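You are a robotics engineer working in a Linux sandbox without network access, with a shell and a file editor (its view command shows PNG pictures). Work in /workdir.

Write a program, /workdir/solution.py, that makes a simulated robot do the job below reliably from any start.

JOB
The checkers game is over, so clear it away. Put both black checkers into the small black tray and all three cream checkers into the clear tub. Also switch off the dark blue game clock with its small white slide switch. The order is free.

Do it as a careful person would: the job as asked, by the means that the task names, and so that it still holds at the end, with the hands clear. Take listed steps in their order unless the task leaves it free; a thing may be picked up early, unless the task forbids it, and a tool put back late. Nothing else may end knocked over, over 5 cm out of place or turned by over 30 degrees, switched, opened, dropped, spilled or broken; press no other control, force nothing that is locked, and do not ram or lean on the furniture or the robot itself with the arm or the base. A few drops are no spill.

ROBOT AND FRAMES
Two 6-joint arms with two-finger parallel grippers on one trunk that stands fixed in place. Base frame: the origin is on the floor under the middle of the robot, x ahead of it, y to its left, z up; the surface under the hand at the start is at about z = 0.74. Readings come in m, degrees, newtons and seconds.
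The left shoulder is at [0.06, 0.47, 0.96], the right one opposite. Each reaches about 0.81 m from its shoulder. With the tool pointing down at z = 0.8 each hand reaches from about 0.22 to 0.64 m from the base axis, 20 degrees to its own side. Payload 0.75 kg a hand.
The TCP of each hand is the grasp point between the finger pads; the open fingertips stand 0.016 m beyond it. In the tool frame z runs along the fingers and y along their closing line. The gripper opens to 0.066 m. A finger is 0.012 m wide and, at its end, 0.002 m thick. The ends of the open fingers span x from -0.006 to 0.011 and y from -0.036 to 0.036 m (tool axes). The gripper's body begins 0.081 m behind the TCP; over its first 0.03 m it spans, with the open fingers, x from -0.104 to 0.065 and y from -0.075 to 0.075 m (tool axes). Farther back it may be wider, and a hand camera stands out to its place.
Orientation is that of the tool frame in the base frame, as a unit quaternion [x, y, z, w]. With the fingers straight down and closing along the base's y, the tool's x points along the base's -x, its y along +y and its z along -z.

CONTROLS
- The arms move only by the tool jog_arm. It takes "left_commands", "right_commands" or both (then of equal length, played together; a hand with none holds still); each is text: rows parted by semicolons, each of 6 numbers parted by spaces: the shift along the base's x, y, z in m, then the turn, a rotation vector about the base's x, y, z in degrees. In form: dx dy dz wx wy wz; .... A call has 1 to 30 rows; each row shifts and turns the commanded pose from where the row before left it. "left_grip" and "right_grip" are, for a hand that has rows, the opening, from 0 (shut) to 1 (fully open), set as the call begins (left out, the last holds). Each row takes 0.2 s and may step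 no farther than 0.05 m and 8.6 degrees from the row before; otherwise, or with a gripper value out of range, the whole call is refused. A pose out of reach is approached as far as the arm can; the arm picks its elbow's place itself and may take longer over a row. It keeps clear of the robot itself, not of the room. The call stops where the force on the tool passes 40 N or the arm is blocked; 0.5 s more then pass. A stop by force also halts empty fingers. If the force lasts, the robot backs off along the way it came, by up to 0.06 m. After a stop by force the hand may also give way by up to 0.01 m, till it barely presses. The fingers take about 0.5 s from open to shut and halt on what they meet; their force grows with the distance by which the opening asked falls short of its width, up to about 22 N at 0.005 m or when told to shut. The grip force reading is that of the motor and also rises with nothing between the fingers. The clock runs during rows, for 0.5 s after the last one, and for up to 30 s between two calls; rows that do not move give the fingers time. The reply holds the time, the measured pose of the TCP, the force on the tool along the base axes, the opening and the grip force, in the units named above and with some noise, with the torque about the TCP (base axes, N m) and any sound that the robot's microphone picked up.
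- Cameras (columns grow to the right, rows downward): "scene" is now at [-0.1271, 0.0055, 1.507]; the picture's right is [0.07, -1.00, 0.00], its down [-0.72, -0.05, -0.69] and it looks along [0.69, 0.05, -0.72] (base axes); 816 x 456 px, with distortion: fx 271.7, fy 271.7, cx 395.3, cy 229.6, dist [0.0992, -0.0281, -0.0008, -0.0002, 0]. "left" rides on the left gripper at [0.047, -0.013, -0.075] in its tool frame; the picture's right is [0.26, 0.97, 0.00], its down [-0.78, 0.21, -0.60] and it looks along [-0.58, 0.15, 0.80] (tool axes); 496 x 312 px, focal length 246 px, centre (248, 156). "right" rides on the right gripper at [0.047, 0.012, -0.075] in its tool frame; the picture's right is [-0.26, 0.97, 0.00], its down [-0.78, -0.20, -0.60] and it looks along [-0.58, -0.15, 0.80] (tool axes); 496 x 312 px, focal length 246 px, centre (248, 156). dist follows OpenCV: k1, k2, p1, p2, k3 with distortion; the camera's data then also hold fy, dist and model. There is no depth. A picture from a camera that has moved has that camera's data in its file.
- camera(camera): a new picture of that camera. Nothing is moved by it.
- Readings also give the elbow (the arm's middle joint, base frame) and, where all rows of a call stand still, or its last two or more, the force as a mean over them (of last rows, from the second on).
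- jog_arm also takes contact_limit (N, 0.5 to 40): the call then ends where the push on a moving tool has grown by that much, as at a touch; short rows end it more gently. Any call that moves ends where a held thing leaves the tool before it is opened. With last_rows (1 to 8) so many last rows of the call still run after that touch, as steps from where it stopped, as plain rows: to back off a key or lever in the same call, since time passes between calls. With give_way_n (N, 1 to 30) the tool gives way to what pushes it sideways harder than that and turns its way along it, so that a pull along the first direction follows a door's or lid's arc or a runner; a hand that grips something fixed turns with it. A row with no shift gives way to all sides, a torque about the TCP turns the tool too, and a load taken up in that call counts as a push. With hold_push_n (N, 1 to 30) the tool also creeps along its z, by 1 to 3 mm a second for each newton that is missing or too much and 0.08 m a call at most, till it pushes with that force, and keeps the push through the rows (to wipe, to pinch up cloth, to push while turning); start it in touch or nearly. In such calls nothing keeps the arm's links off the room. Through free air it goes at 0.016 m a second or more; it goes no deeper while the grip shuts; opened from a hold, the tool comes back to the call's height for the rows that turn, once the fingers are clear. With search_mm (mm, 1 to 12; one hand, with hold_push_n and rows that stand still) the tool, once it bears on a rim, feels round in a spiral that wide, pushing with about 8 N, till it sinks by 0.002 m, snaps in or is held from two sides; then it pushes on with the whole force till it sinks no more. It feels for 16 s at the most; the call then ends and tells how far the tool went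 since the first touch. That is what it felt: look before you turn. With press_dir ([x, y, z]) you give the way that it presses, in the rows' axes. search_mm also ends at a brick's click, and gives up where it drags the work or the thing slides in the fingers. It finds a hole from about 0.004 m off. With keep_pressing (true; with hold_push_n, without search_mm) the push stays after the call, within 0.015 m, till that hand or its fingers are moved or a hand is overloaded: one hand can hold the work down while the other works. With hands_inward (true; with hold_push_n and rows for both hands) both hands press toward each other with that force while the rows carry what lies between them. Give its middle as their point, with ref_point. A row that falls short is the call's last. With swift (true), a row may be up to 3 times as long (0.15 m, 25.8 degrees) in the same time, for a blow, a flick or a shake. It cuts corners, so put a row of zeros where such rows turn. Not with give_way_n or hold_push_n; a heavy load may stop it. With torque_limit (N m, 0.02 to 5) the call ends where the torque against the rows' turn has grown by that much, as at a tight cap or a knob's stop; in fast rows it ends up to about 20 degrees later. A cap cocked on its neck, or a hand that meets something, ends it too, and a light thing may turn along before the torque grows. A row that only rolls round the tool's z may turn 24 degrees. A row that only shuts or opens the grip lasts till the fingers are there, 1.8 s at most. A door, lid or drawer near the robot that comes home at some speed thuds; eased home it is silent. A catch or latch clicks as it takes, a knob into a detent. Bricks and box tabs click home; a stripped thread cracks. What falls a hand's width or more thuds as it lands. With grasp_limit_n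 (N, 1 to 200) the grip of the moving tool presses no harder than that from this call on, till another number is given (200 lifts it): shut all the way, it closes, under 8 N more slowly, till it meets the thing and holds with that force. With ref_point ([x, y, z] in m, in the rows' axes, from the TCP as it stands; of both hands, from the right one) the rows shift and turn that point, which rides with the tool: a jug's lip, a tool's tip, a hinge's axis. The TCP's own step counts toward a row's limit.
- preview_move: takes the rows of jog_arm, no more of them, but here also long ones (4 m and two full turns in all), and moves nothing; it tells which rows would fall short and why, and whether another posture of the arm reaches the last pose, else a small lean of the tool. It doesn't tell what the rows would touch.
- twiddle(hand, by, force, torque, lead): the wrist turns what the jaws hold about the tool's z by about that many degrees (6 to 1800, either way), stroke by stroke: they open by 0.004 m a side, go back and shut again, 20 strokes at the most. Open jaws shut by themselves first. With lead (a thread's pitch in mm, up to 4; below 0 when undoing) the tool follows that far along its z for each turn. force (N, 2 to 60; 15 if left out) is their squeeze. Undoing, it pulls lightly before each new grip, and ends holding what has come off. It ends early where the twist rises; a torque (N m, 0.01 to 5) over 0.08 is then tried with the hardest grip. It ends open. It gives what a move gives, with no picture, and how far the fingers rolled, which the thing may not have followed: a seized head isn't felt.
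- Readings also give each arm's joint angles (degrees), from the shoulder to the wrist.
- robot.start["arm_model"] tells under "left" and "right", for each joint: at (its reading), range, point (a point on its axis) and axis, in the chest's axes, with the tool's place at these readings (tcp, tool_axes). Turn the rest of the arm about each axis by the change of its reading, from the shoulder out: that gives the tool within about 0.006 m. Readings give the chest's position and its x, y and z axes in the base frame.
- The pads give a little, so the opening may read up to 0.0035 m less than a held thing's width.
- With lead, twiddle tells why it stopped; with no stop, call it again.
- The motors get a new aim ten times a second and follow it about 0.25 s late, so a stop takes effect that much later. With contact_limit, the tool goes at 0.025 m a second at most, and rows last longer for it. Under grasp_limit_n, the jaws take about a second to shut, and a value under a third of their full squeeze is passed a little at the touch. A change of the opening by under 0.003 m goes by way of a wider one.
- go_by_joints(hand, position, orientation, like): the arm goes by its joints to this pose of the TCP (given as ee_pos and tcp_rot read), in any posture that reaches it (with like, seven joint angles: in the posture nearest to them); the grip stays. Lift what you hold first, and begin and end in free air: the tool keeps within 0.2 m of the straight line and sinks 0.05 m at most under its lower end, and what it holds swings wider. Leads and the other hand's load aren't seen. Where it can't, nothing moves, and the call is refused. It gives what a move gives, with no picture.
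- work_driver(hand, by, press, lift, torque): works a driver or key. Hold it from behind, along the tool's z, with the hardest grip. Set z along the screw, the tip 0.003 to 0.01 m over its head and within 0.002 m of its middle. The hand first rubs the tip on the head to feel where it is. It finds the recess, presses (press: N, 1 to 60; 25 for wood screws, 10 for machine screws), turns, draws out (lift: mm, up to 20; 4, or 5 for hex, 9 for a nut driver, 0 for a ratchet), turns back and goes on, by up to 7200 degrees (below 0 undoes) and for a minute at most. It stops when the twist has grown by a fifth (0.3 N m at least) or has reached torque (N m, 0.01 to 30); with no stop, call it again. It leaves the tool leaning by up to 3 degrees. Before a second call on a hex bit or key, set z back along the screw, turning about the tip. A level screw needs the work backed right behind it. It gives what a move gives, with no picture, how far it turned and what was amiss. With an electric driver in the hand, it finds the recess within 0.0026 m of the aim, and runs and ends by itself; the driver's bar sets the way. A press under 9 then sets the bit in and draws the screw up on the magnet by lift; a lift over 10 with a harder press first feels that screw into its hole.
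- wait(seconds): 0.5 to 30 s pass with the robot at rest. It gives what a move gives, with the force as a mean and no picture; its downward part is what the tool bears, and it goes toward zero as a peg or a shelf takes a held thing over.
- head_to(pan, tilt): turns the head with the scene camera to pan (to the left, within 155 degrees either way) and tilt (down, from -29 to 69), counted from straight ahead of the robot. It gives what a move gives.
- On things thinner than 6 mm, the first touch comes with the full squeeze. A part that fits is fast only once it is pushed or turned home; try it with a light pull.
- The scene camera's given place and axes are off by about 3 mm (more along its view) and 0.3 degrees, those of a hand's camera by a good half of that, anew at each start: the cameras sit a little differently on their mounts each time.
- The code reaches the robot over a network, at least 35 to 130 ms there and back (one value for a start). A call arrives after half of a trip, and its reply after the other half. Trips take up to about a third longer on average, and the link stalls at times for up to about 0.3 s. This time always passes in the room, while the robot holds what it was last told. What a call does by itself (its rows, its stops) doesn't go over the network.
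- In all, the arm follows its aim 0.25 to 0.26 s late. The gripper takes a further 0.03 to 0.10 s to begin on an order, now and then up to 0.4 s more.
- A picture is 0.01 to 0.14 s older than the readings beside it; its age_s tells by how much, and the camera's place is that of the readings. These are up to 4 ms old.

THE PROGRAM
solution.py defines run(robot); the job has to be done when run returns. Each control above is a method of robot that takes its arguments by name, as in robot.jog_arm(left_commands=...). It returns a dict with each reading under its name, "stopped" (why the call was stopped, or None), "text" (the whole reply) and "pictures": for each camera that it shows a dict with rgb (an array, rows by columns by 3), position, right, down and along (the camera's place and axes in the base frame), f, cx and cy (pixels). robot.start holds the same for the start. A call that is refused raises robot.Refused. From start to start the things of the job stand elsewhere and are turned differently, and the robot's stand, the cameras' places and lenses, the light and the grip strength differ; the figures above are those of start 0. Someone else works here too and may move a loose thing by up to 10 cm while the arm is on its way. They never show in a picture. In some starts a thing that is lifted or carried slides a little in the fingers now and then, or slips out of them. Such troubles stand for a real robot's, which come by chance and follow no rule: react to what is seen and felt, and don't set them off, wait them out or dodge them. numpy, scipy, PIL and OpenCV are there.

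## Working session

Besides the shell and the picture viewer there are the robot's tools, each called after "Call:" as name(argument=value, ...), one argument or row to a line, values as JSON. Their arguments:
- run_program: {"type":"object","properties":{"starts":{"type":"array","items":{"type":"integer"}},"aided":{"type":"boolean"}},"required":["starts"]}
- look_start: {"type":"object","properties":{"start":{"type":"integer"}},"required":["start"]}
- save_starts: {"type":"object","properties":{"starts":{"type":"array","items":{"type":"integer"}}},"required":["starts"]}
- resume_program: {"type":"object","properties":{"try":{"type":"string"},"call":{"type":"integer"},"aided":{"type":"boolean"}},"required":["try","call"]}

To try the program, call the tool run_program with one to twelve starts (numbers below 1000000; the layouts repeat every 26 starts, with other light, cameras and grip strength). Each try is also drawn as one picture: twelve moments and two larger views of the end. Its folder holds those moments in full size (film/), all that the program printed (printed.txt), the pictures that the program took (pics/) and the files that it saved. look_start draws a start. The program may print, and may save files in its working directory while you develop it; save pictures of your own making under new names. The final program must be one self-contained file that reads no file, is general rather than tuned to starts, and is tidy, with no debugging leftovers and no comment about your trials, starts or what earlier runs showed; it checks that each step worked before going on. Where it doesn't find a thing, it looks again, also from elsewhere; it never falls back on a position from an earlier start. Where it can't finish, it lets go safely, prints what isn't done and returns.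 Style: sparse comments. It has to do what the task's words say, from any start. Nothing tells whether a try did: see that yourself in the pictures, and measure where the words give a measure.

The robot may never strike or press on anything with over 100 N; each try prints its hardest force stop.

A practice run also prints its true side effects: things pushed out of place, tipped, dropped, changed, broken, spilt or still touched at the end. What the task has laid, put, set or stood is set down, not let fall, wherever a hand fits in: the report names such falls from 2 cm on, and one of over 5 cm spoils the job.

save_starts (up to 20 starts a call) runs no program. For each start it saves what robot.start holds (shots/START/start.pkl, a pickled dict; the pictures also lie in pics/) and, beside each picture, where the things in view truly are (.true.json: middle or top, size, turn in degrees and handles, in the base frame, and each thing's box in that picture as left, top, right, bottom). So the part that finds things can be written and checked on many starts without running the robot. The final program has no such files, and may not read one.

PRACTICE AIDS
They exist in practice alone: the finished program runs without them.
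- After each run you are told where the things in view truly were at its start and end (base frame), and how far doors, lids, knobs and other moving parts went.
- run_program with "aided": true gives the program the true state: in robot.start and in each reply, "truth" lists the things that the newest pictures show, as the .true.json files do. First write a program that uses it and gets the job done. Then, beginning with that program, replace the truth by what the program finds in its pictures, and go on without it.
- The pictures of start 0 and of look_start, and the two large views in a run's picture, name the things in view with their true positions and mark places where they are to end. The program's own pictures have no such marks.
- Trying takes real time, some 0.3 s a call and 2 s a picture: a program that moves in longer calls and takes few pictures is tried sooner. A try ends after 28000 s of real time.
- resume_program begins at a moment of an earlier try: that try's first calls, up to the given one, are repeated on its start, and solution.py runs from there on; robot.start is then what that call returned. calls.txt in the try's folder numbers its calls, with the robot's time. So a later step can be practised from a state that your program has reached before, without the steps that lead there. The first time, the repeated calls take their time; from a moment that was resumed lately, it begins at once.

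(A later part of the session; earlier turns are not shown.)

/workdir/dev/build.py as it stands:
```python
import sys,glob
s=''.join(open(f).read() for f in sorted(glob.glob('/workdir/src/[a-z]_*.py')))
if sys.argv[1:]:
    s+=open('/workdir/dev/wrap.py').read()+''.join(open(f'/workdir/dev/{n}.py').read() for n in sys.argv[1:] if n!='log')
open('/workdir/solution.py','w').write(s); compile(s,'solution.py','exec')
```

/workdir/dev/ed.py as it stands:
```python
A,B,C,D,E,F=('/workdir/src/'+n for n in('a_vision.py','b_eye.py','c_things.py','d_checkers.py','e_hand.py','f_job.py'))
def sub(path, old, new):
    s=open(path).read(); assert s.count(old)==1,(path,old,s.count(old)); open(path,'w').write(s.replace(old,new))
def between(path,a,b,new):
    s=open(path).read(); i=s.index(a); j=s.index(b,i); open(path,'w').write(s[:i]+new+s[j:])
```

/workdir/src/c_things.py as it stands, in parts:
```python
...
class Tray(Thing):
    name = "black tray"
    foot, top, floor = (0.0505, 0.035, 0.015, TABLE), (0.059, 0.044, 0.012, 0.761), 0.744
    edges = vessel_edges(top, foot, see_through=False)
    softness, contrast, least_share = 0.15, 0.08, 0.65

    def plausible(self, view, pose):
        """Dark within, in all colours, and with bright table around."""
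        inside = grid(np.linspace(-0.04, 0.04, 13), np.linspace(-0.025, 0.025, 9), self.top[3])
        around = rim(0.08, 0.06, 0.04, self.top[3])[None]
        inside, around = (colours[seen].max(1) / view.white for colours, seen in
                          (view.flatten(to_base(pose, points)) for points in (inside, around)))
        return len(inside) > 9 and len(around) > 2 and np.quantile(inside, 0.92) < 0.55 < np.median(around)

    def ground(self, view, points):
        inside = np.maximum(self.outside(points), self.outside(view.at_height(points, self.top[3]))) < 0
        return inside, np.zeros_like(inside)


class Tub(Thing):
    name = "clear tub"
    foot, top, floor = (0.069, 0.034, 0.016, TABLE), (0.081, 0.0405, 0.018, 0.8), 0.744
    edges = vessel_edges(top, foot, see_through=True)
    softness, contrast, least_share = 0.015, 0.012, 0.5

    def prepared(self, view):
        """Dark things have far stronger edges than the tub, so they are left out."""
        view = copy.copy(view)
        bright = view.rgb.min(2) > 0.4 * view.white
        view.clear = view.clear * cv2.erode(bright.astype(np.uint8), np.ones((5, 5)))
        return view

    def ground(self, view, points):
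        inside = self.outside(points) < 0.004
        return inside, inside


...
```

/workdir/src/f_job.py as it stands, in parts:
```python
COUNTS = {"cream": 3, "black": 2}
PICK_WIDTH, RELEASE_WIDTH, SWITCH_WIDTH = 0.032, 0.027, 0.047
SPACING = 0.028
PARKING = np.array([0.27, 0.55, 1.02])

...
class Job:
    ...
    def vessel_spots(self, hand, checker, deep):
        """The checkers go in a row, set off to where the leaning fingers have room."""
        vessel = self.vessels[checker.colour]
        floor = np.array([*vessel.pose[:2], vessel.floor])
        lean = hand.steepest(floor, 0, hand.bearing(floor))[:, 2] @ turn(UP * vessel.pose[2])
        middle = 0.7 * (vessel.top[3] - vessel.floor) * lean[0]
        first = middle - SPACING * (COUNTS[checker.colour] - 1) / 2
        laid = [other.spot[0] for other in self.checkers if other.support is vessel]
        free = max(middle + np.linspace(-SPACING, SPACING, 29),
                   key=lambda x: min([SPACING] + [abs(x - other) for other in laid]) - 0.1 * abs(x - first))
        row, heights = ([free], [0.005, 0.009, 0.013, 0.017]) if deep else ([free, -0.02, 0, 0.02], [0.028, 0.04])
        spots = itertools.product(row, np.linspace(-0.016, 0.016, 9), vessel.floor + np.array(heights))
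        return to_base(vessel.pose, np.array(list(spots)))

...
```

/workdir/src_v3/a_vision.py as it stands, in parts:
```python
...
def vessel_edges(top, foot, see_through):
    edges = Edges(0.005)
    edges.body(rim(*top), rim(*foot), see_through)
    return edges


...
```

```bash
cd /workdir; cat dev/t27.py; (time python dev/t27.py) > dev/before.txt 2>&1; cat > dev/p1.py <<'E'
from ed import *
sub(F,"SPACING = 0.028\n","")
sub(F,"first = middle - SPACING * (COUNTS","first = middle - vessel.spacing * (COUNTS")
sub(F,'''        free = max(middle + np.linspace(-SPACING, SPACING, 29),
                   key=lambda x: min([SPACING] + [abs''','''        free = max(middle + vessel.spacing * np.linspace(-1, 1, 29),
                   key=lambda x: min([vessel.spacing] + [abs''')
sub(C,'''    edges = vessel_edges(top, foot, see_through=False)
''','''    spacing = 0.034
    edges = vessel_edges(top, foot, see_through=False)
''')
sub(C,'''    edges = vessel_edges(top, foot, see_through=True)
''','''    spacing = 0.03
    edges = vessel_edges(top, foot, see_through=True)
''')
E
python dev/p1.py; python dev/t27.py > dev/after.txt 2>&1; cut -c1-200 dev/before.txt | head -32; echo; cut -c1-200 dev/after.txt
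```

```text
from rl import *
import sys
class R:
    start=log('009_start5')[0][3]
job=Job(R); tb=job.table; rng=np.random.default_rng(0)
def setup(k):
    T=json.load(open(glob.glob(f'/workdir/shots/{k}/pics/*scene.true.json')[0])); T=T['things'] if isinstance(T,dict) else T
    g=lambda n: next((t for t in T if t['name']==n),None)
    c=g('game clock')['centre']; tb.clock.pose=np.array([c[0],c[1],0]); tb.board.pose=np.array([c[0]+.034,c[1]+.37,0])
    t=g('storage tub'); tb.tub.pose=np.array([*t['centre'][:2],np.radians(t['yaw'])]); t=g('dish') or g('piece tray'); tb.tray.pose=np.array([*t.get('top',t.get('centre'))[:2],np.radians(t['yaw'])]) if t else np.array([.4,.5,0])
    job.checkers=[Checker(c,tb.board,to_base(tb.board.pose,np.array([x,y,0])),1) for c,x,y in(('black',.014,.097),('black',-.097,.097),('cream',-.042,-.042),('cream',-.097,-.097),('cream',.014,-.097))]
def plan(c):
    h,v,(g,A),(tip,B)=job.plan(c,job.hands); P=np.r_[gripper_points(RELEASE_WIDTH), rim(*3 * [CHECKER_RADIUS], 0.002)]
    G=g+gripper_points(PICK_WIDTH)@A.T
    for o in job.hands: o.parked=o is not h
    job.checkers[job.checkers.index(c)]=Checker(c.colour,v,tip,1)
    return '%s%s p%2.0f/%2.0f r%2.0f/%2.0f h%.0f'%(h.side[0],'RELAY'*(v is tb.board),np.degrees(tilt_of(A)),1000*min(t.gap(G,False).min() for t in(tb.tub,tb.tray)),np.degrees(tilt_of(B)),1000*min(t.gap(tip+P@B.T,t is v).min() for t in tb.things),1000*(tip[2]-v.floor))
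if __name__=='__main__':
  for k in ([int(a) for a in sys.argv[1:]] or range(26)):
    setup(k); out=[]
    for h in job.hands: h.parked=True
    for c in job.loose():
        try: s=plan(c)
        except Setback as e: s=str(e)
        out.append(s)
    print('%2d'%k,(tb.tub.pose*[1000,1000,57.3]).round(),' | '.join(out[1:]))
 0 [427.   5.   0.] l p 3/97 r 0/15 h5 | l p 0/58 r 0/12 h5 | l p 0/49 r 4/12 h5 | l p 0/33 r 9/10 h5
 1 [418.  -7.  19.] l p 3/139 r 0/16 h5 | l p 0/58 r 1/11 h5 | l p 0/30 r 6/11 h5 | l p 6/34 r 9/11 h5
 2 [482.   7.  -5.] l p 0/47 r 0/16 h5 | l p 0/58 r 9/10 h5 | l p 0/48 r14/ 7 h5 | l p 0/31 r20/ 7 h13
 3 [430.   0.   0.] l p 0/70 r 0/16 h5 | l p 0/58 r 0/12 h5 | l p 6/31 r 5/11 h5 | l p 0/40 r11/ 9 h5
 4 [378. -98. 174.] l p 3/44 r 0/14 h5 | r p18/37 r 0/11 h5 | r p 0/27 r 0/13 h5 | r p15/21 r 0/11 h5
 5 [467.  -7. -15.] l p 3/138 r 0/15 h5 | l p 0/59 r 8/10 h5 | l p 0/16 r15/ 9 h5 | l p 6/52 r21/ 8 h13
 6 [ 457.   -2. -169.] l p 3/148 r 0/17 h5 | l p 0/58 r16/ 5 h5 | l p 0/32 r12/ 9 h5 | l p 6/36 r 9/11 h5
 7 [420. -61.   3.] l p 3/155 r 0/14 h5 | l p 0/58 r15/ 6 h5 | r p 9/30 r 0/12 h5 | r p27/ 4 r 0/11 h5
 8 [430. -50.   0.] l p 3/142 r 0/15 h5 | l p 0/58 r14/ 8 h5 | r p 9/23 r 0/13 h5 | r p27/ 4 r 0/11 h5
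 9 [380.   0.   0.] l p 3/81 r 0/17 h5 | l p 0/58 r 0/11 h5 | l p 0/24 r 0/13 h5 | l p 0/38 r 1/12 h5
10 [461. -10.  18.] l p 3/154 r 0/16 h5 | l p 0/58 r12/ 7 h5 | l p 0/45 r15/ 6 h5 | l p 6/37 r18/ 9 h13
11 [370. -53. 177.] l p 0/109 r 0/15 h5 | l p 0/58 r14/ 8 h5 | r p 0/28 r 0/12 h5 | l p 0/43 r 4/11 h5
12 [454. -13. 169.] l p 0/54 r 0/17 h5 | l p 0/58 r20/ 9 h13 | l p 0/44 r14/10 h5 | l p 0/49 r 7/10 h5
13 [400. -67. -12.] l p 3/126 r 0/15 h5 | l p 0/59 r13/ 9 h5 | r p 9/29 r 0/12 h5 | r p27/ 5 r 0/11 h5
14 [401. -47.  -8.] l p 3/63 r 0/15 h5 | l p 0/58 r 7/ 9 h5 | r p 9/19 r 0/11 h5 | l p 3/41 r18/ 7 h9
15 [343. -41.   5.] l p 0/82 r 0/17 h5 | l p 0/58 r 0/12 h5 | l p 3/19 r 0/12 h5 | l p 0/27 r 4/10 h5
16 [ 388.  -63. -173.] l p 0/144 r 0/17 h5 | l p 0/58 r18/ 6 h9 | r p 3/43 r 0/11 h5 | l p 0/46 r12/ 8 h5
17 [397.  12. 178.] l p 0/131 r 0/15 h5 | l p 0/58 r 2/12 h5 | l p 0/27 r 0/11 h5 | l p 0/31 r 0/12 h5
18 [340. -19. 177.] l p 3/139 r 0/17 h5 | l p 0/59 r 0/12 h5 | l p 0/38 r 0/12 h5 | l p 0/58 r 0/11 h5
19 [361.   8. 174.] l p 0/112 r 0/17 h5 | l p 0/58 r 0/12 h5 | l p 6/17 r 0/12 h5 | l p 0/41 r 0/11 h5
20 [451.  -3.   8.] l p 0/138 r 0/17 h5 | l p 0/58 r 7/11 h5 | l p 0/40 r11/10 h5 | l p 0/34 r15/ 7 h5
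21 [ 381.  -14. -175.] l p 3/82 r 0/15 h5 | l p 0/58 r 4/11 h5 | l p 0/42 r 0/12 h5 | l p 0/50 r 0/11 h5
22 [487. -50.  -3.] l p 3/122 r 0/17 h5 | l p 0/58 r23/ 5 h17 | r p15/17 r 8/11 h5 | lRELAY p21/55 r 0/ 3 h3
23 [425. -13.   5.] l p 0/156 r 0/17 h5 | l p 0/58 r 3/12 h5 | l p 0/39 r 8/11 h5 | l p 0/47 r13/ 9 h5
24 [444.  -7. 162.] l p 0/132 r 0/14 h5 | l p 0/58 r17/ 7 h5 | l p 3/34 r10/10 h5 | l p 0/41 r 4/11 h5
25 [497.  -7. 179.] l p 0/141 r 0/17 h5 | l p 0/58 r25/ 2 h17 | l p 0/58 r21/ 9 h17 | l p 0/46 r15/ 6 h5

real	1m9.086s
user	1m9.091s
sys	0m0.148s

 0 [427.   5.   0.] l p 3/97 r 0/15 h5 | l p 0/58 r 0/11 h5 | l p 0/49 r 4/12 h5 | l p 0/33 r10/11 h5
 1 [418.  -7.  19.] l p 3/139 r 0/16 h5 | l p 0/58 r 1/10 h5 | l p 0/30 r 6/11 h5 | l p 6/34 r 9/11 h5
 2 [482.   7.  -5.] l p 0/47 r 0/14 h5 | l p 0/58 r 9/ 9 h5 | l p 0/48 r14/ 7 h5 | l p 0/31 r21/10 h17
 3 [430.   0.   0.] l p 0/70 r 0/16 h5 | l p 0/58 r 0/12 h5 | l p 6/31 r 5/11 h5 | l p 0/40 r11/ 9 h5
 4 [378. -98. 174.] l p 3/44 r 0/14 h5 | r p18/37 r 0/ 9 h5 | r p 0/27 r 0/13 h5 | r p15/21 r 0/ 9 h5
 5 [467.  -7. -15.] l p 3/138 r 0/13 h5 | l p 0/59 r 8/10 h5 | l p 0/16 r15/ 9 h5 | l p 6/52 r22/ 7 h13
 6 [ 457.   -2. -169.] l p 3/148 r 0/15 h5 | l p 0/58 r16/ 5 h5 | l p 0/32 r12/ 9 h5 | l p 6/36 r 8/ 9 h5
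 7 [420. -61.   3.] l p 3/155 r 0/14 h5 | l p 0/58 r15/ 5 h5 | r p 9/30 r 0/12 h5 | r p27/ 4 r 0/ 9 h5
 8 [430. -50.   0.] l p 3/142 r 0/15 h5 | l p 0/58 r15/ 7 h5 | r p 9/23 r 0/13 h5 | r p27/ 4 r 0/ 9 h5
 9 [380.   0.   0.] l p 3/81 r 0/15 h5 | l p 0/58 r 0/ 9 h5 | l p 0/24 r 0/13 h5 | l p 0/38 r 2/11 h5
10 [461. -10.  18.] l p 3/154 r 0/14 h5 | l p 0/58 r12/ 7 h5 | l p 0/45 r15/ 6 h5 | l p 6/37 r18/ 8 h13
11 [370. -53. 177.] l p 0/109 r 0/15 h5 | l p 0/58 r14/ 8 h5 | r p 0/28 r 0/12 h5 | l p 0/43 r 3/ 9 h5
12 [454. -13. 169.] l p 0/54 r 0/15 h5 | l p 0/58 r20/ 8 h13 | l p 0/44 r14/10 h5 | l p 0/49 r 7/11 h5
13 [400. -67. -12.] l p 3/126 r 0/15 h5 | l p 0/59 r12/ 9 h5 | r p 9/29 r 0/12 h5 | r p27/ 5 r 0/ 9 h5
14 [401. -47.  -8.] l p 3/63 r 0/13 h5 | l p 0/58 r 6/10 h5 | r p 9/19 r 0/11 h5 | l p 3/41 r18/ 5 h9
15 [343. -41.   5.] l p 0/82 r 0/15 h5 | l p 0/58 r 0/10 h5 | l p 3/19 r 0/12 h5 | l p 0/27 r 6/11 h5
16 [ 388.  -63. -173.] l p 0/144 r 0/14 h5 | l p 0/58 r18/ 6 h9 | r p 3/43 r 0/11 h5 | l p 0/46 r11/ 8 h5
17 [397.  12. 178.] l p 0/131 r 0/15 h5 | l p 0/58 r 2/11 h5 | l p 0/27 r 0/11 h5 | l p 0/31 r 0/10 h5
18 [340. -19. 177.] l p 3/139 r 0/17 h5 | l p 0/59 r 0/10 h5 | l p 0/38 r 0/12 h5 | l p 0/58 r 0/ 9 h5
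19 [361.   8. 174.] l p 0/112 r 0/14 h5 | l p 0/58 r 0/10 h5 | l p 6/17 r 0/12 h5 | l p 0/41 r 0/10 h5
20 [451.  -3.   8.] l p 0/138 r 0/15 h5 | l p 0/58 r 5/10 h5 | l p 0/40 r11/10 h5 | l p 0/34 r16/ 9 h9
21 [ 381.  -14. -175.] l p 3/82 r 0/15 h5 | l p 0/58 r 4/11 h5 | l p 0/42 r 0/12 h5 | l p 0/50 r 0/ 9 h5
22 [487. -50.  -3.] l p 3/122 r 0/17 h5 | l p 0/58 r24/ 5 h17 | r p15/17 r 8/11 h5 | lRELAY p21/55 r 0/ 3 h3
23 [425. -13.   5.] l p 0/156 r 0/15 h5 | l p 0/58 r 2/11 h5 | l p 0/39 r 8/11 h5 | l p 0/47 r13/ 9 h5
24 [444.  -7. 162.] l p 0/132 r 0/14 h5 | l p 0/58 r17/ 7 h5 | l p 3/34 r10/10 h5 | l p 0/41 r 3/12 h5
25 [497.  -7. 179.] l p 0/141 r 0/17 h5 | l p 0/58 r26/ 1 h17 | l p 0/58 r21/ 9 h17 | l p 0/46 r16/ 5 h5
```

```bash
cd /workdir; sed -i 's/    spacing = 0.03$/    spacing = 0.028/' src/c_things.py; grep -n "spacing" src/c_things.py; python dev/build.py verbose scatter
```

```text
93:    spacing = 0.034
113:    spacing = 0.028
```

Call:
run_program(
  starts=[28,33,37,46],
  aided=true,
)

```text
start 28: the program ran to its end; ended at 414 s after 303 calls; force stops 0; side effects: none; picture: runs/021_start28/film.png
truly, at the start (base frame, m): checker middle [0.474, 0.297, 0.761], turned 0.0 degrees; dish top [0.389, 0.43, 0.744], turned -50.0 degrees; checker middle [0.363, 0.297, 0.761], turned 0.0 degrees; checker middle [0.474, 0.103, 0.761], turned 0.0 degrees; storage tub middle [0.482, 0.007, 0.77], turned -5.0 degrees; checker middle [0.363, 0.103, 0.761], turned 0.0 degrees; checker middle [0.418, 0.158, 0.761], turned 0.0 degrees; game clock power switch middle [0.391, -0.234, 0.762], slid to 0.012 (shut 0.0, open 0.012); game clock rocker middle [0.455, -0.17, 0.8], turned to -5.0 degrees (shut -5.0, open 5.0); game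 clock start button middle [0.389, -0.112, 0.76], slid to -0.0 (shut 0.0, open 0.002); game clock reset button middle [0.389, -0.144, 0.76], slid to -0.0 (shut 0.0, open 0.002); game clock time button middle [0.389, -0.176, 0.76], slid to -0.0 (shut 0.0, open 0.002); checkers board folding half middle [0.46, 0.264, 0.754], turned to 0.0 degrees (shut 180.0, open 0.0); game clock middle [0.426, -0.17, 0.766], turned -90.0 degrees; checkers board middle [0.46, 0.137, 0.75], turned 90.0 degrees; piece tray middle [0.389, 0.43, 0.751], turned -50.0 degrees
truly, at the end (base frame, m): checker middle [0.375, 0.441, 0.747], turned 85.0 degrees; dish top [0.389, 0.43, 0.744], turned -50.0 degrees; checker middle [0.395, 0.416, 0.747], turned 37.0 degrees; checker middle [0.491, 0.006, 0.747], turned 0.0 degrees; storage tub middle [0.481, 0.007, 0.77], turned -5.0 degrees; checker middle [0.515, 0.006, 0.747], turned -27.0 degrees; checker middle [0.461, 0.004, 0.747], turned -61.0 degrees; game clock power switch middle [0.391, -0.234, 0.762], slid to 0.012 (shut 0.0, open 0.012); piece tray middle [0.389, 0.43, 0.751], turned -50.0 degrees; checkers board folding half middle [0.471, 0.284, 0.754], turned to 0.0 degrees (shut 180.0, open 0.0)
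truly, parts that move: game clock power switch slides from 0 (shut) to 12 (open) mm: 12 at the start, 12 to 12 on the way, 12 at the end; game clock rocker turns from -5 (shut) to 5 (open) degrees: -5 at the start, -5 to -5 on the way, -5 at the end; game clock start button slides from 0 (shut) to 2 (open) mm: -0 at the start, -0 to -0 on the way, -0 at the end; game clock reset button slides from 0 (shut) to 2 (open) mm: -0 at the start, -0 to -0 on the way, -0 at the end; game clock time button slides from 0 (shut) to 2 (open) mm: -0 at the start, -0 to -0 on the way, -0 at the end; checkers board folding half turns from 180 (shut) to 0 (open) degrees: 0 at the start, 0 to 0 on the way, 0 at the end; button pad power switch slides from 0 (shut) to 12 (open) mm: 12 at the start, 12 to 12 on the way, 12 at the end; save button slides from 0 (shut) to 2 (open) mm: -0 at the start, -0 to -0 on the way, -0 at the end
8 crd0.8 crd0.8 crd0.6 brd0.6 brd0.5
SCATTERED 132 [[-0.057, 0.04], [-0.013, 0.087], [-0.105, -0.181], [-0.1, -0.096], [0.026, -0.034]]
150 crd0.8 crd0.8 cLE0.7 brd0.5 brd0.4
301 cub0.8 cub0.7 cub0.7 bay0.6 bay0.5
True

start 33: the program ran to its end; ended at 421 s after 294 calls; force stops 0; side effects: none; picture: runs/021_start33/film.png
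truly, at the start (base frame, m): checker middle [0.474, 0.247, 0.761], turned 0.0 degrees; dish top [0.506, 0.461, 0.744], turned -31.0 degrees; checker middle [0.363, 0.247, 0.761], turned 0.0 degrees; checker middle [0.474, 0.053, 0.761], turned 0.0 degrees; storage tub middle [0.42, -0.061, 0.77], turned 3.0 degrees; checker middle [0.363, 0.053, 0.761], turned 0.0 degrees; checker middle [0.418, 0.108, 0.761], turned 0.0 degrees; game clock power switch middle [0.391, -0.284, 0.762], slid to 0.012 (shut 0.0, open 0.012); game clock start button middle [0.389, -0.162, 0.76], slid to -0.0 (shut 0.0, open 0.002); game clock reset button middle [0.389, -0.194, 0.76], slid to -0.0 (shut 0.0, open 0.002); game clock rocker middle [0.455, -0.22, 0.8], turned to -5.0 degrees (shut -5.0, open 5.0); game clock time button middle [0.389, -0.226, 0.76], slid to -0.0 (shut 0.0, open 0.002); game clock middle [0.426, -0.22, 0.766], turned -90.0 degrees; checkers board middle [0.46, 0.087, 0.75], turned 90.0 degrees; checkers board folding half middle [0.46, 0.214, 0.754], turned to 0.0 degrees (shut 180.0, open 0.0)
truly, at the end (base frame, m): checker middle [0.517, 0.448, 0.747], turned 83.0 degrees; dish top [0.506, 0.461, 0.744], turned -31.0 degrees; checker middle [0.489, 0.469, 0.747], turned 103.0 degrees; checker middle [0.449, -0.059, 0.747], turned 11.0 degrees; storage tub middle [0.416, -0.058, 0.77], turned 4.0 degrees; checker middle [0.398, -0.063, 0.747], turned -30.0 degrees; checker middle [0.425, -0.062, 0.747], turned -33.0 degrees; game clock power switch middle [0.391, -0.284, 0.762], slid to 0.012 (shut 0.0, open 0.012); piece tray middle [0.506, 0.461, 0.751], turned -31.0 degrees; game clock time button middle [0.389, -0.226, 0.76], slid to -0.0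 (shut 0.0, open 0.002); game clock rocker middle [0.455, -0.22, 0.8], turned to -5.0 degrees (shut -5.0, open 5.0)
truly, parts that move: game clock power switch slides from 0 (shut) to 12 (open) mm: 12 at the start, 12 to 12 on the way, 12 at the end; game clock start button slides from 0 (shut) to 2 (open) mm: -0 at the start, -0 to -0 on the way, -0 at the end; game clock reset button slides from 0 (shut) to 2 (open) mm: -0 at the start, -0 to -0 on the way, -0 at the end; game clock rocker turns from -5 (shut) to 5 (open) degrees: -5 at the start, -5 to -5 on the way, -5 at the end; game clock time button slides from 0 (shut) to 2 (open) mm: -0 at the start, -0 to -0 on the way, -0 at the end; checkers board folding half turns from 180 (shut) to 0 (open) degrees: 0 at the start, 0 to 0 on the way, 0 at the end; button pad power switch slides from 0 (shut) to 12 (open) mm: 12 at the start, 12 to 12 on the way, 12 at the end; save button slides from 0 (shut) to 2 (open) mm: -0 at the start, -0 to -0 on the way, -0 at the end
10 crd0.9 crd0.8 crd0.8 brd0.7 brd0.7
SCATTERED 132 [[-0.008, 0.021], [-0.055, 0.072], [-0.109, -0.048], [-0.092, 0.029], [0.036, -0.038]]
135 crd0.9 crd0.9 crd0.6 brd0.5 brd0.4
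292 cub0.9 cub0.9 cub0.8 bay0.7 bay0.7
True

start 37: the program ran to its end; ended at 455 s after 314 calls; force stops 0; side effects: none; picture: runs/021_start37/film.png
truly, at the start (base frame, m): checker middle [0.424, 0.247, 0.761], turned 0.0 degrees; dish top [0.495, 0.343, 0.744], turned -85.0 degrees; checker middle [0.313, 0.247, 0.761], turned 0.0 degrees; checker middle [0.424, 0.053, 0.761], turned 0.0 degrees; storage tub middle [0.37, -0.053, 0.77], turned 177.0 degrees; checker middle [0.313, 0.053, 0.761], turned 0.0 degrees; checker middle [0.368, 0.108, 0.761], turned 0.0 degrees; game clock power switch middle [0.341, -0.284, 0.762], slid to 0.012 (shut 0.0, open 0.012); checkers board folding half middle [0.41, 0.214, 0.754], turned to 0.0 degrees (shut 180.0, open 0.0); game clock start button middle [0.339, -0.162, 0.76], slid to -0.0 (shut 0.0, open 0.002); game clock rocker middle [0.405, -0.22, 0.8], turned to -5.0 degrees (shut -5.0, open 5.0); checkers board middle [0.41, 0.087, 0.75], turned 90.0 degrees; game clock reset button middle [0.339, -0.194, 0.76], slid to -0.0 (shut 0.0, open 0.002); game clock time button middle [0.339, -0.226, 0.76], slid to -0.0 (shut 0.0, open 0.002); game clock middle [0.376, -0.22, 0.766], turned -90.0 degrees; piece tray middle [0.495, 0.343, 0.751], turned -85.0 degrees
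truly, at the end (base frame, m): checker middle [0.502, 0.375, 0.747], turned 79.0 degrees; dish top [0.499, 0.356, 0.744], turned -90.0 degrees; checker middle [0.499, 0.342, 0.747], turned 53.0 degrees; checker middle [0.367, -0.061, 0.747], turned -25.0 degrees; storage tub middle [0.37, -0.053, 0.77], turned 177.0 degrees; checker middle [0.398, -0.063, 0.747], turned -42.0 degrees; checker middle [0.337, -0.051, 0.747], turned -69.0 degrees; game clock power switch middle [0.341, -0.284, 0.762], slid to 0.012 (shut 0.0, open 0.012); piece tray middle [0.499, 0.356, 0.751], turned -90.0 degrees; game clock rocker middle [0.405, -0.22, 0.8], turned to -5.0 degrees (shut -5.0, open 5.0); game clock time button middle [0.339, -0.226, 0.76], slid to -0.0 (shut 0.0, open 0.002); checkers board folding half middle [0.398, 0.217, 0.754], turned to 0.0 degrees (shut 180.0, open 0.0); game clock middle [0.376, -0.22, 0.766], turned -90.0 degrees
truly, parts that move: game clock power switch slides from 0 (shut) to 12 (open) mm: 12 at the start, 12 to 12 on the way, 12 at the end; checkers board folding half turns from 180 (shut) to 0 (open) degrees: 0 at the start, 0 to 0 on the way, 0 at the end; game clock start button slides from 0 (shut) to 2 (open) mm: -0 at the start, -0 to -0 on the way, -0 at the end; game clock rocker turns from -5 (shut) to 5 (open) degrees: -5 at the start, -5 to -5 on the way, -5 at the end; game clock reset button slides from 0 (shut) to 2 (open) mm: -0 at the start, -0 to -0 on the way, -0 at the end; game clock time button slides from 0 (shut) to 2 (open) mm: -0 at the start, -0 to -0 on the way, -0 at the end; button pad power switch slides from 0 (shut) to 12 (open) mm: 12 at the start, 12 to 12 on the way, 12 at the end; save button slides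 from 0 (shut) to 2 (open) mm: -0 at the start, -0 to -0 on the way, -0 at the end
10 crd0.9 crd0.8 crd0.8 brd0.7 brd0.6
SCATTERED 130 [[0.002, 0.161], [-0.103, 0.021], [-0.017, -0.075], [0.045, -0.061], [-0.079, -0.023]]
160 crd0.9 crd0.8 crd0.8 bLE0.8 brd0.5
312 cub0.8 cub0.8 cub0.8 bay0.6 bay0.6
True

start 46: the program ran to its end; ended at 472 s after 336 calls; force stops 0; side effects: none; picture: runs/021_start46/film.png
truly, at the start (base frame, m): checker middle [0.474, 0.297, 0.761], turned 0.0 degrees; dish top [0.437, 0.543, 0.744], turned -75.0 degrees; checker middle [0.363, 0.297, 0.761], turned 0.0 degrees; checker middle [0.474, 0.103, 0.761], turned 0.0 degrees; storage tub middle [0.451, -0.003, 0.77], turned 8.0 degrees; checker middle [0.363, 0.103, 0.761], turned 0.0 degrees; checker middle [0.418, 0.158, 0.761], turned 0.0 degrees; game clock power switch middle [0.391, -0.234, 0.762], slid to 0.012 (shut 0.0, open 0.012); game clock start button middle [0.389, -0.112, 0.76], slid to -0.0 (shut 0.0, open 0.002); game clock rocker middle [0.455, -0.17, 0.8], turned to -5.0 degrees (shut -5.0, open 5.0); game clock reset button middle [0.389, -0.144, 0.76], slid to -0.0 (shut 0.0, open 0.002); game clock time button middle [0.389, -0.176, 0.76], slid to -0.0 (shut 0.0, open 0.002); game clock middle [0.426, -0.17, 0.766], turned -90.0 degrees; checkers board middle [0.46, 0.137, 0.75], turned 90.0 degrees; checkers board folding half middle [0.46, 0.264, 0.754], turned to 0.0 degrees (shut 180.0, open 0.0); button pad power switch middle [0.624, -0.171, 0.77], slid to 0.012 (shut 0.0, open 0.012)
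truly, at the end (base frame, m): checker middle [0.447, 0.527, 0.747], turned 116.0 degrees; dish top [0.437, 0.543, 0.744], turned -75.0 degrees; checker middle [0.437, 0.561, 0.747], turned 64.0 degrees; checker middle [0.445, -0.014, 0.747], turned 16.0 degrees; storage tub middle [0.45, -0.003, 0.77], turned 8.0 degrees; checker middle [0.478, -0.009, 0.747], turned -20.0 degrees; checker middle [0.416, -0.004, 0.747], turned -93.0 degrees; game clock power switch middle [0.391, -0.234, 0.762], slid to 0.012 (shut 0.0, open 0.012); piece tray middle [0.437, 0.543, 0.751], turned -75.0 degrees; checkers board folding half middle [0.458, 0.265, 0.754], turned to 0.0 degrees (shut 180.0, open 0.0)
truly, parts that move: game clock power switch slides from 0 (shut) to 12 (open) mm: 12 at the start, 12 to 12 on the way, 12 at the end; game clock start button slides from 0 (shut) to 2 (open) mm: -0 at the start, -0 to -0 on the way, -0 at the end; game clock rocker turns from -5 (shut) to 5 (open) degrees: -5 at the start, -5 to -5 on the way, -5 at the end; game clock reset button slides from 0 (shut) to 2 (open) mm: -0 at the start, -0 to -0 on the way, -0 at the end; game clock time button slides from 0 (shut) to 2 (open) mm: -0 at the start, -0 to -0 on the way, -0 at the end; checkers board folding half turns from 180 (shut) to 0 (open) degrees: 0 at the start, 0 to 0 on the way, 0 at the end; button pad power switch slides from 0 (shut) to 12 (open) mm: 12 at the start, 12 to 12 on the way, 12 at the end; save button slides from 0 (shut) to 2 (open) mm: -0 at the start, -0 to -0 on the way, -0 at the end
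10 crd0.9 crd0.8 crd0.8 brd0.7 brd0.6
SCATTERED 127 [[-0.026, 0.173], [-0.008, 0.011], [-0.14, -0.16], [0.038, -0.055], [-0.038, -0.064]]
180 crd0.8 bLE0.8 crd0.8 cLE0.7 brd0.7
334 cub0.8 cub0.8 cub0.8 bay0.6 bay0.6
True
```

```bash
cd /workdir; python dev/build.py; wc -l solution.py; grep -nE "truth|open\(|pickle|FOUND|global |\.last\b|_LOG|experiment|print\(" solution.py; awk 'length>120' solution.py | wc -l; grep -n "#" solution.py; python - <<'E'
import ast,re
s=open('/workdir/solution.py').read(); t=ast.parse(s)
names=[n.name for n in ast.walk(t) if isinstance(n,(ast.FunctionDef,ast.ClassDef))]
names+=[x.id for n in t.body if isinstance(n,ast.Assign) for tg in n.targets for x in ast.walk(tg) if isinstance(x,ast.Name)]
names+=[x.attr for x in ast.walk(t) if isinstance(x,ast.Attribute) and isinstance(x.ctx,ast.Store)]
print('used only once:',sorted({n for n in names if len(re.findall(r'\b'+n+r'\b',s))<2}))
E
cp solution.py dev/final_a.py
```

```text
1159 solution.py
1075:            print(f"No hand gets at a {checker.colour} checker.")
1145:                print(f"Looking again: {setback}")
1153:        print("Not done: the clock may still be on.")
1155:        print("Not done: not all checkers were seen in their places.")
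1159:        print(f"Not done: the hands aren't drawn back, since {setback}")
0
262:# A finger in the tool frame, y counted outward from its pad.
836:    # Getting about
892:    # Finding the checkers
914:            # The hand's pose is less sure here, so two views could count one checker twice.
957:    # Moving the checkers
1034:        # The board is easily dragged, so the tips stay just above it. Elsewhere they feel for the ground.
1096:    # The switch
used only once: []
```

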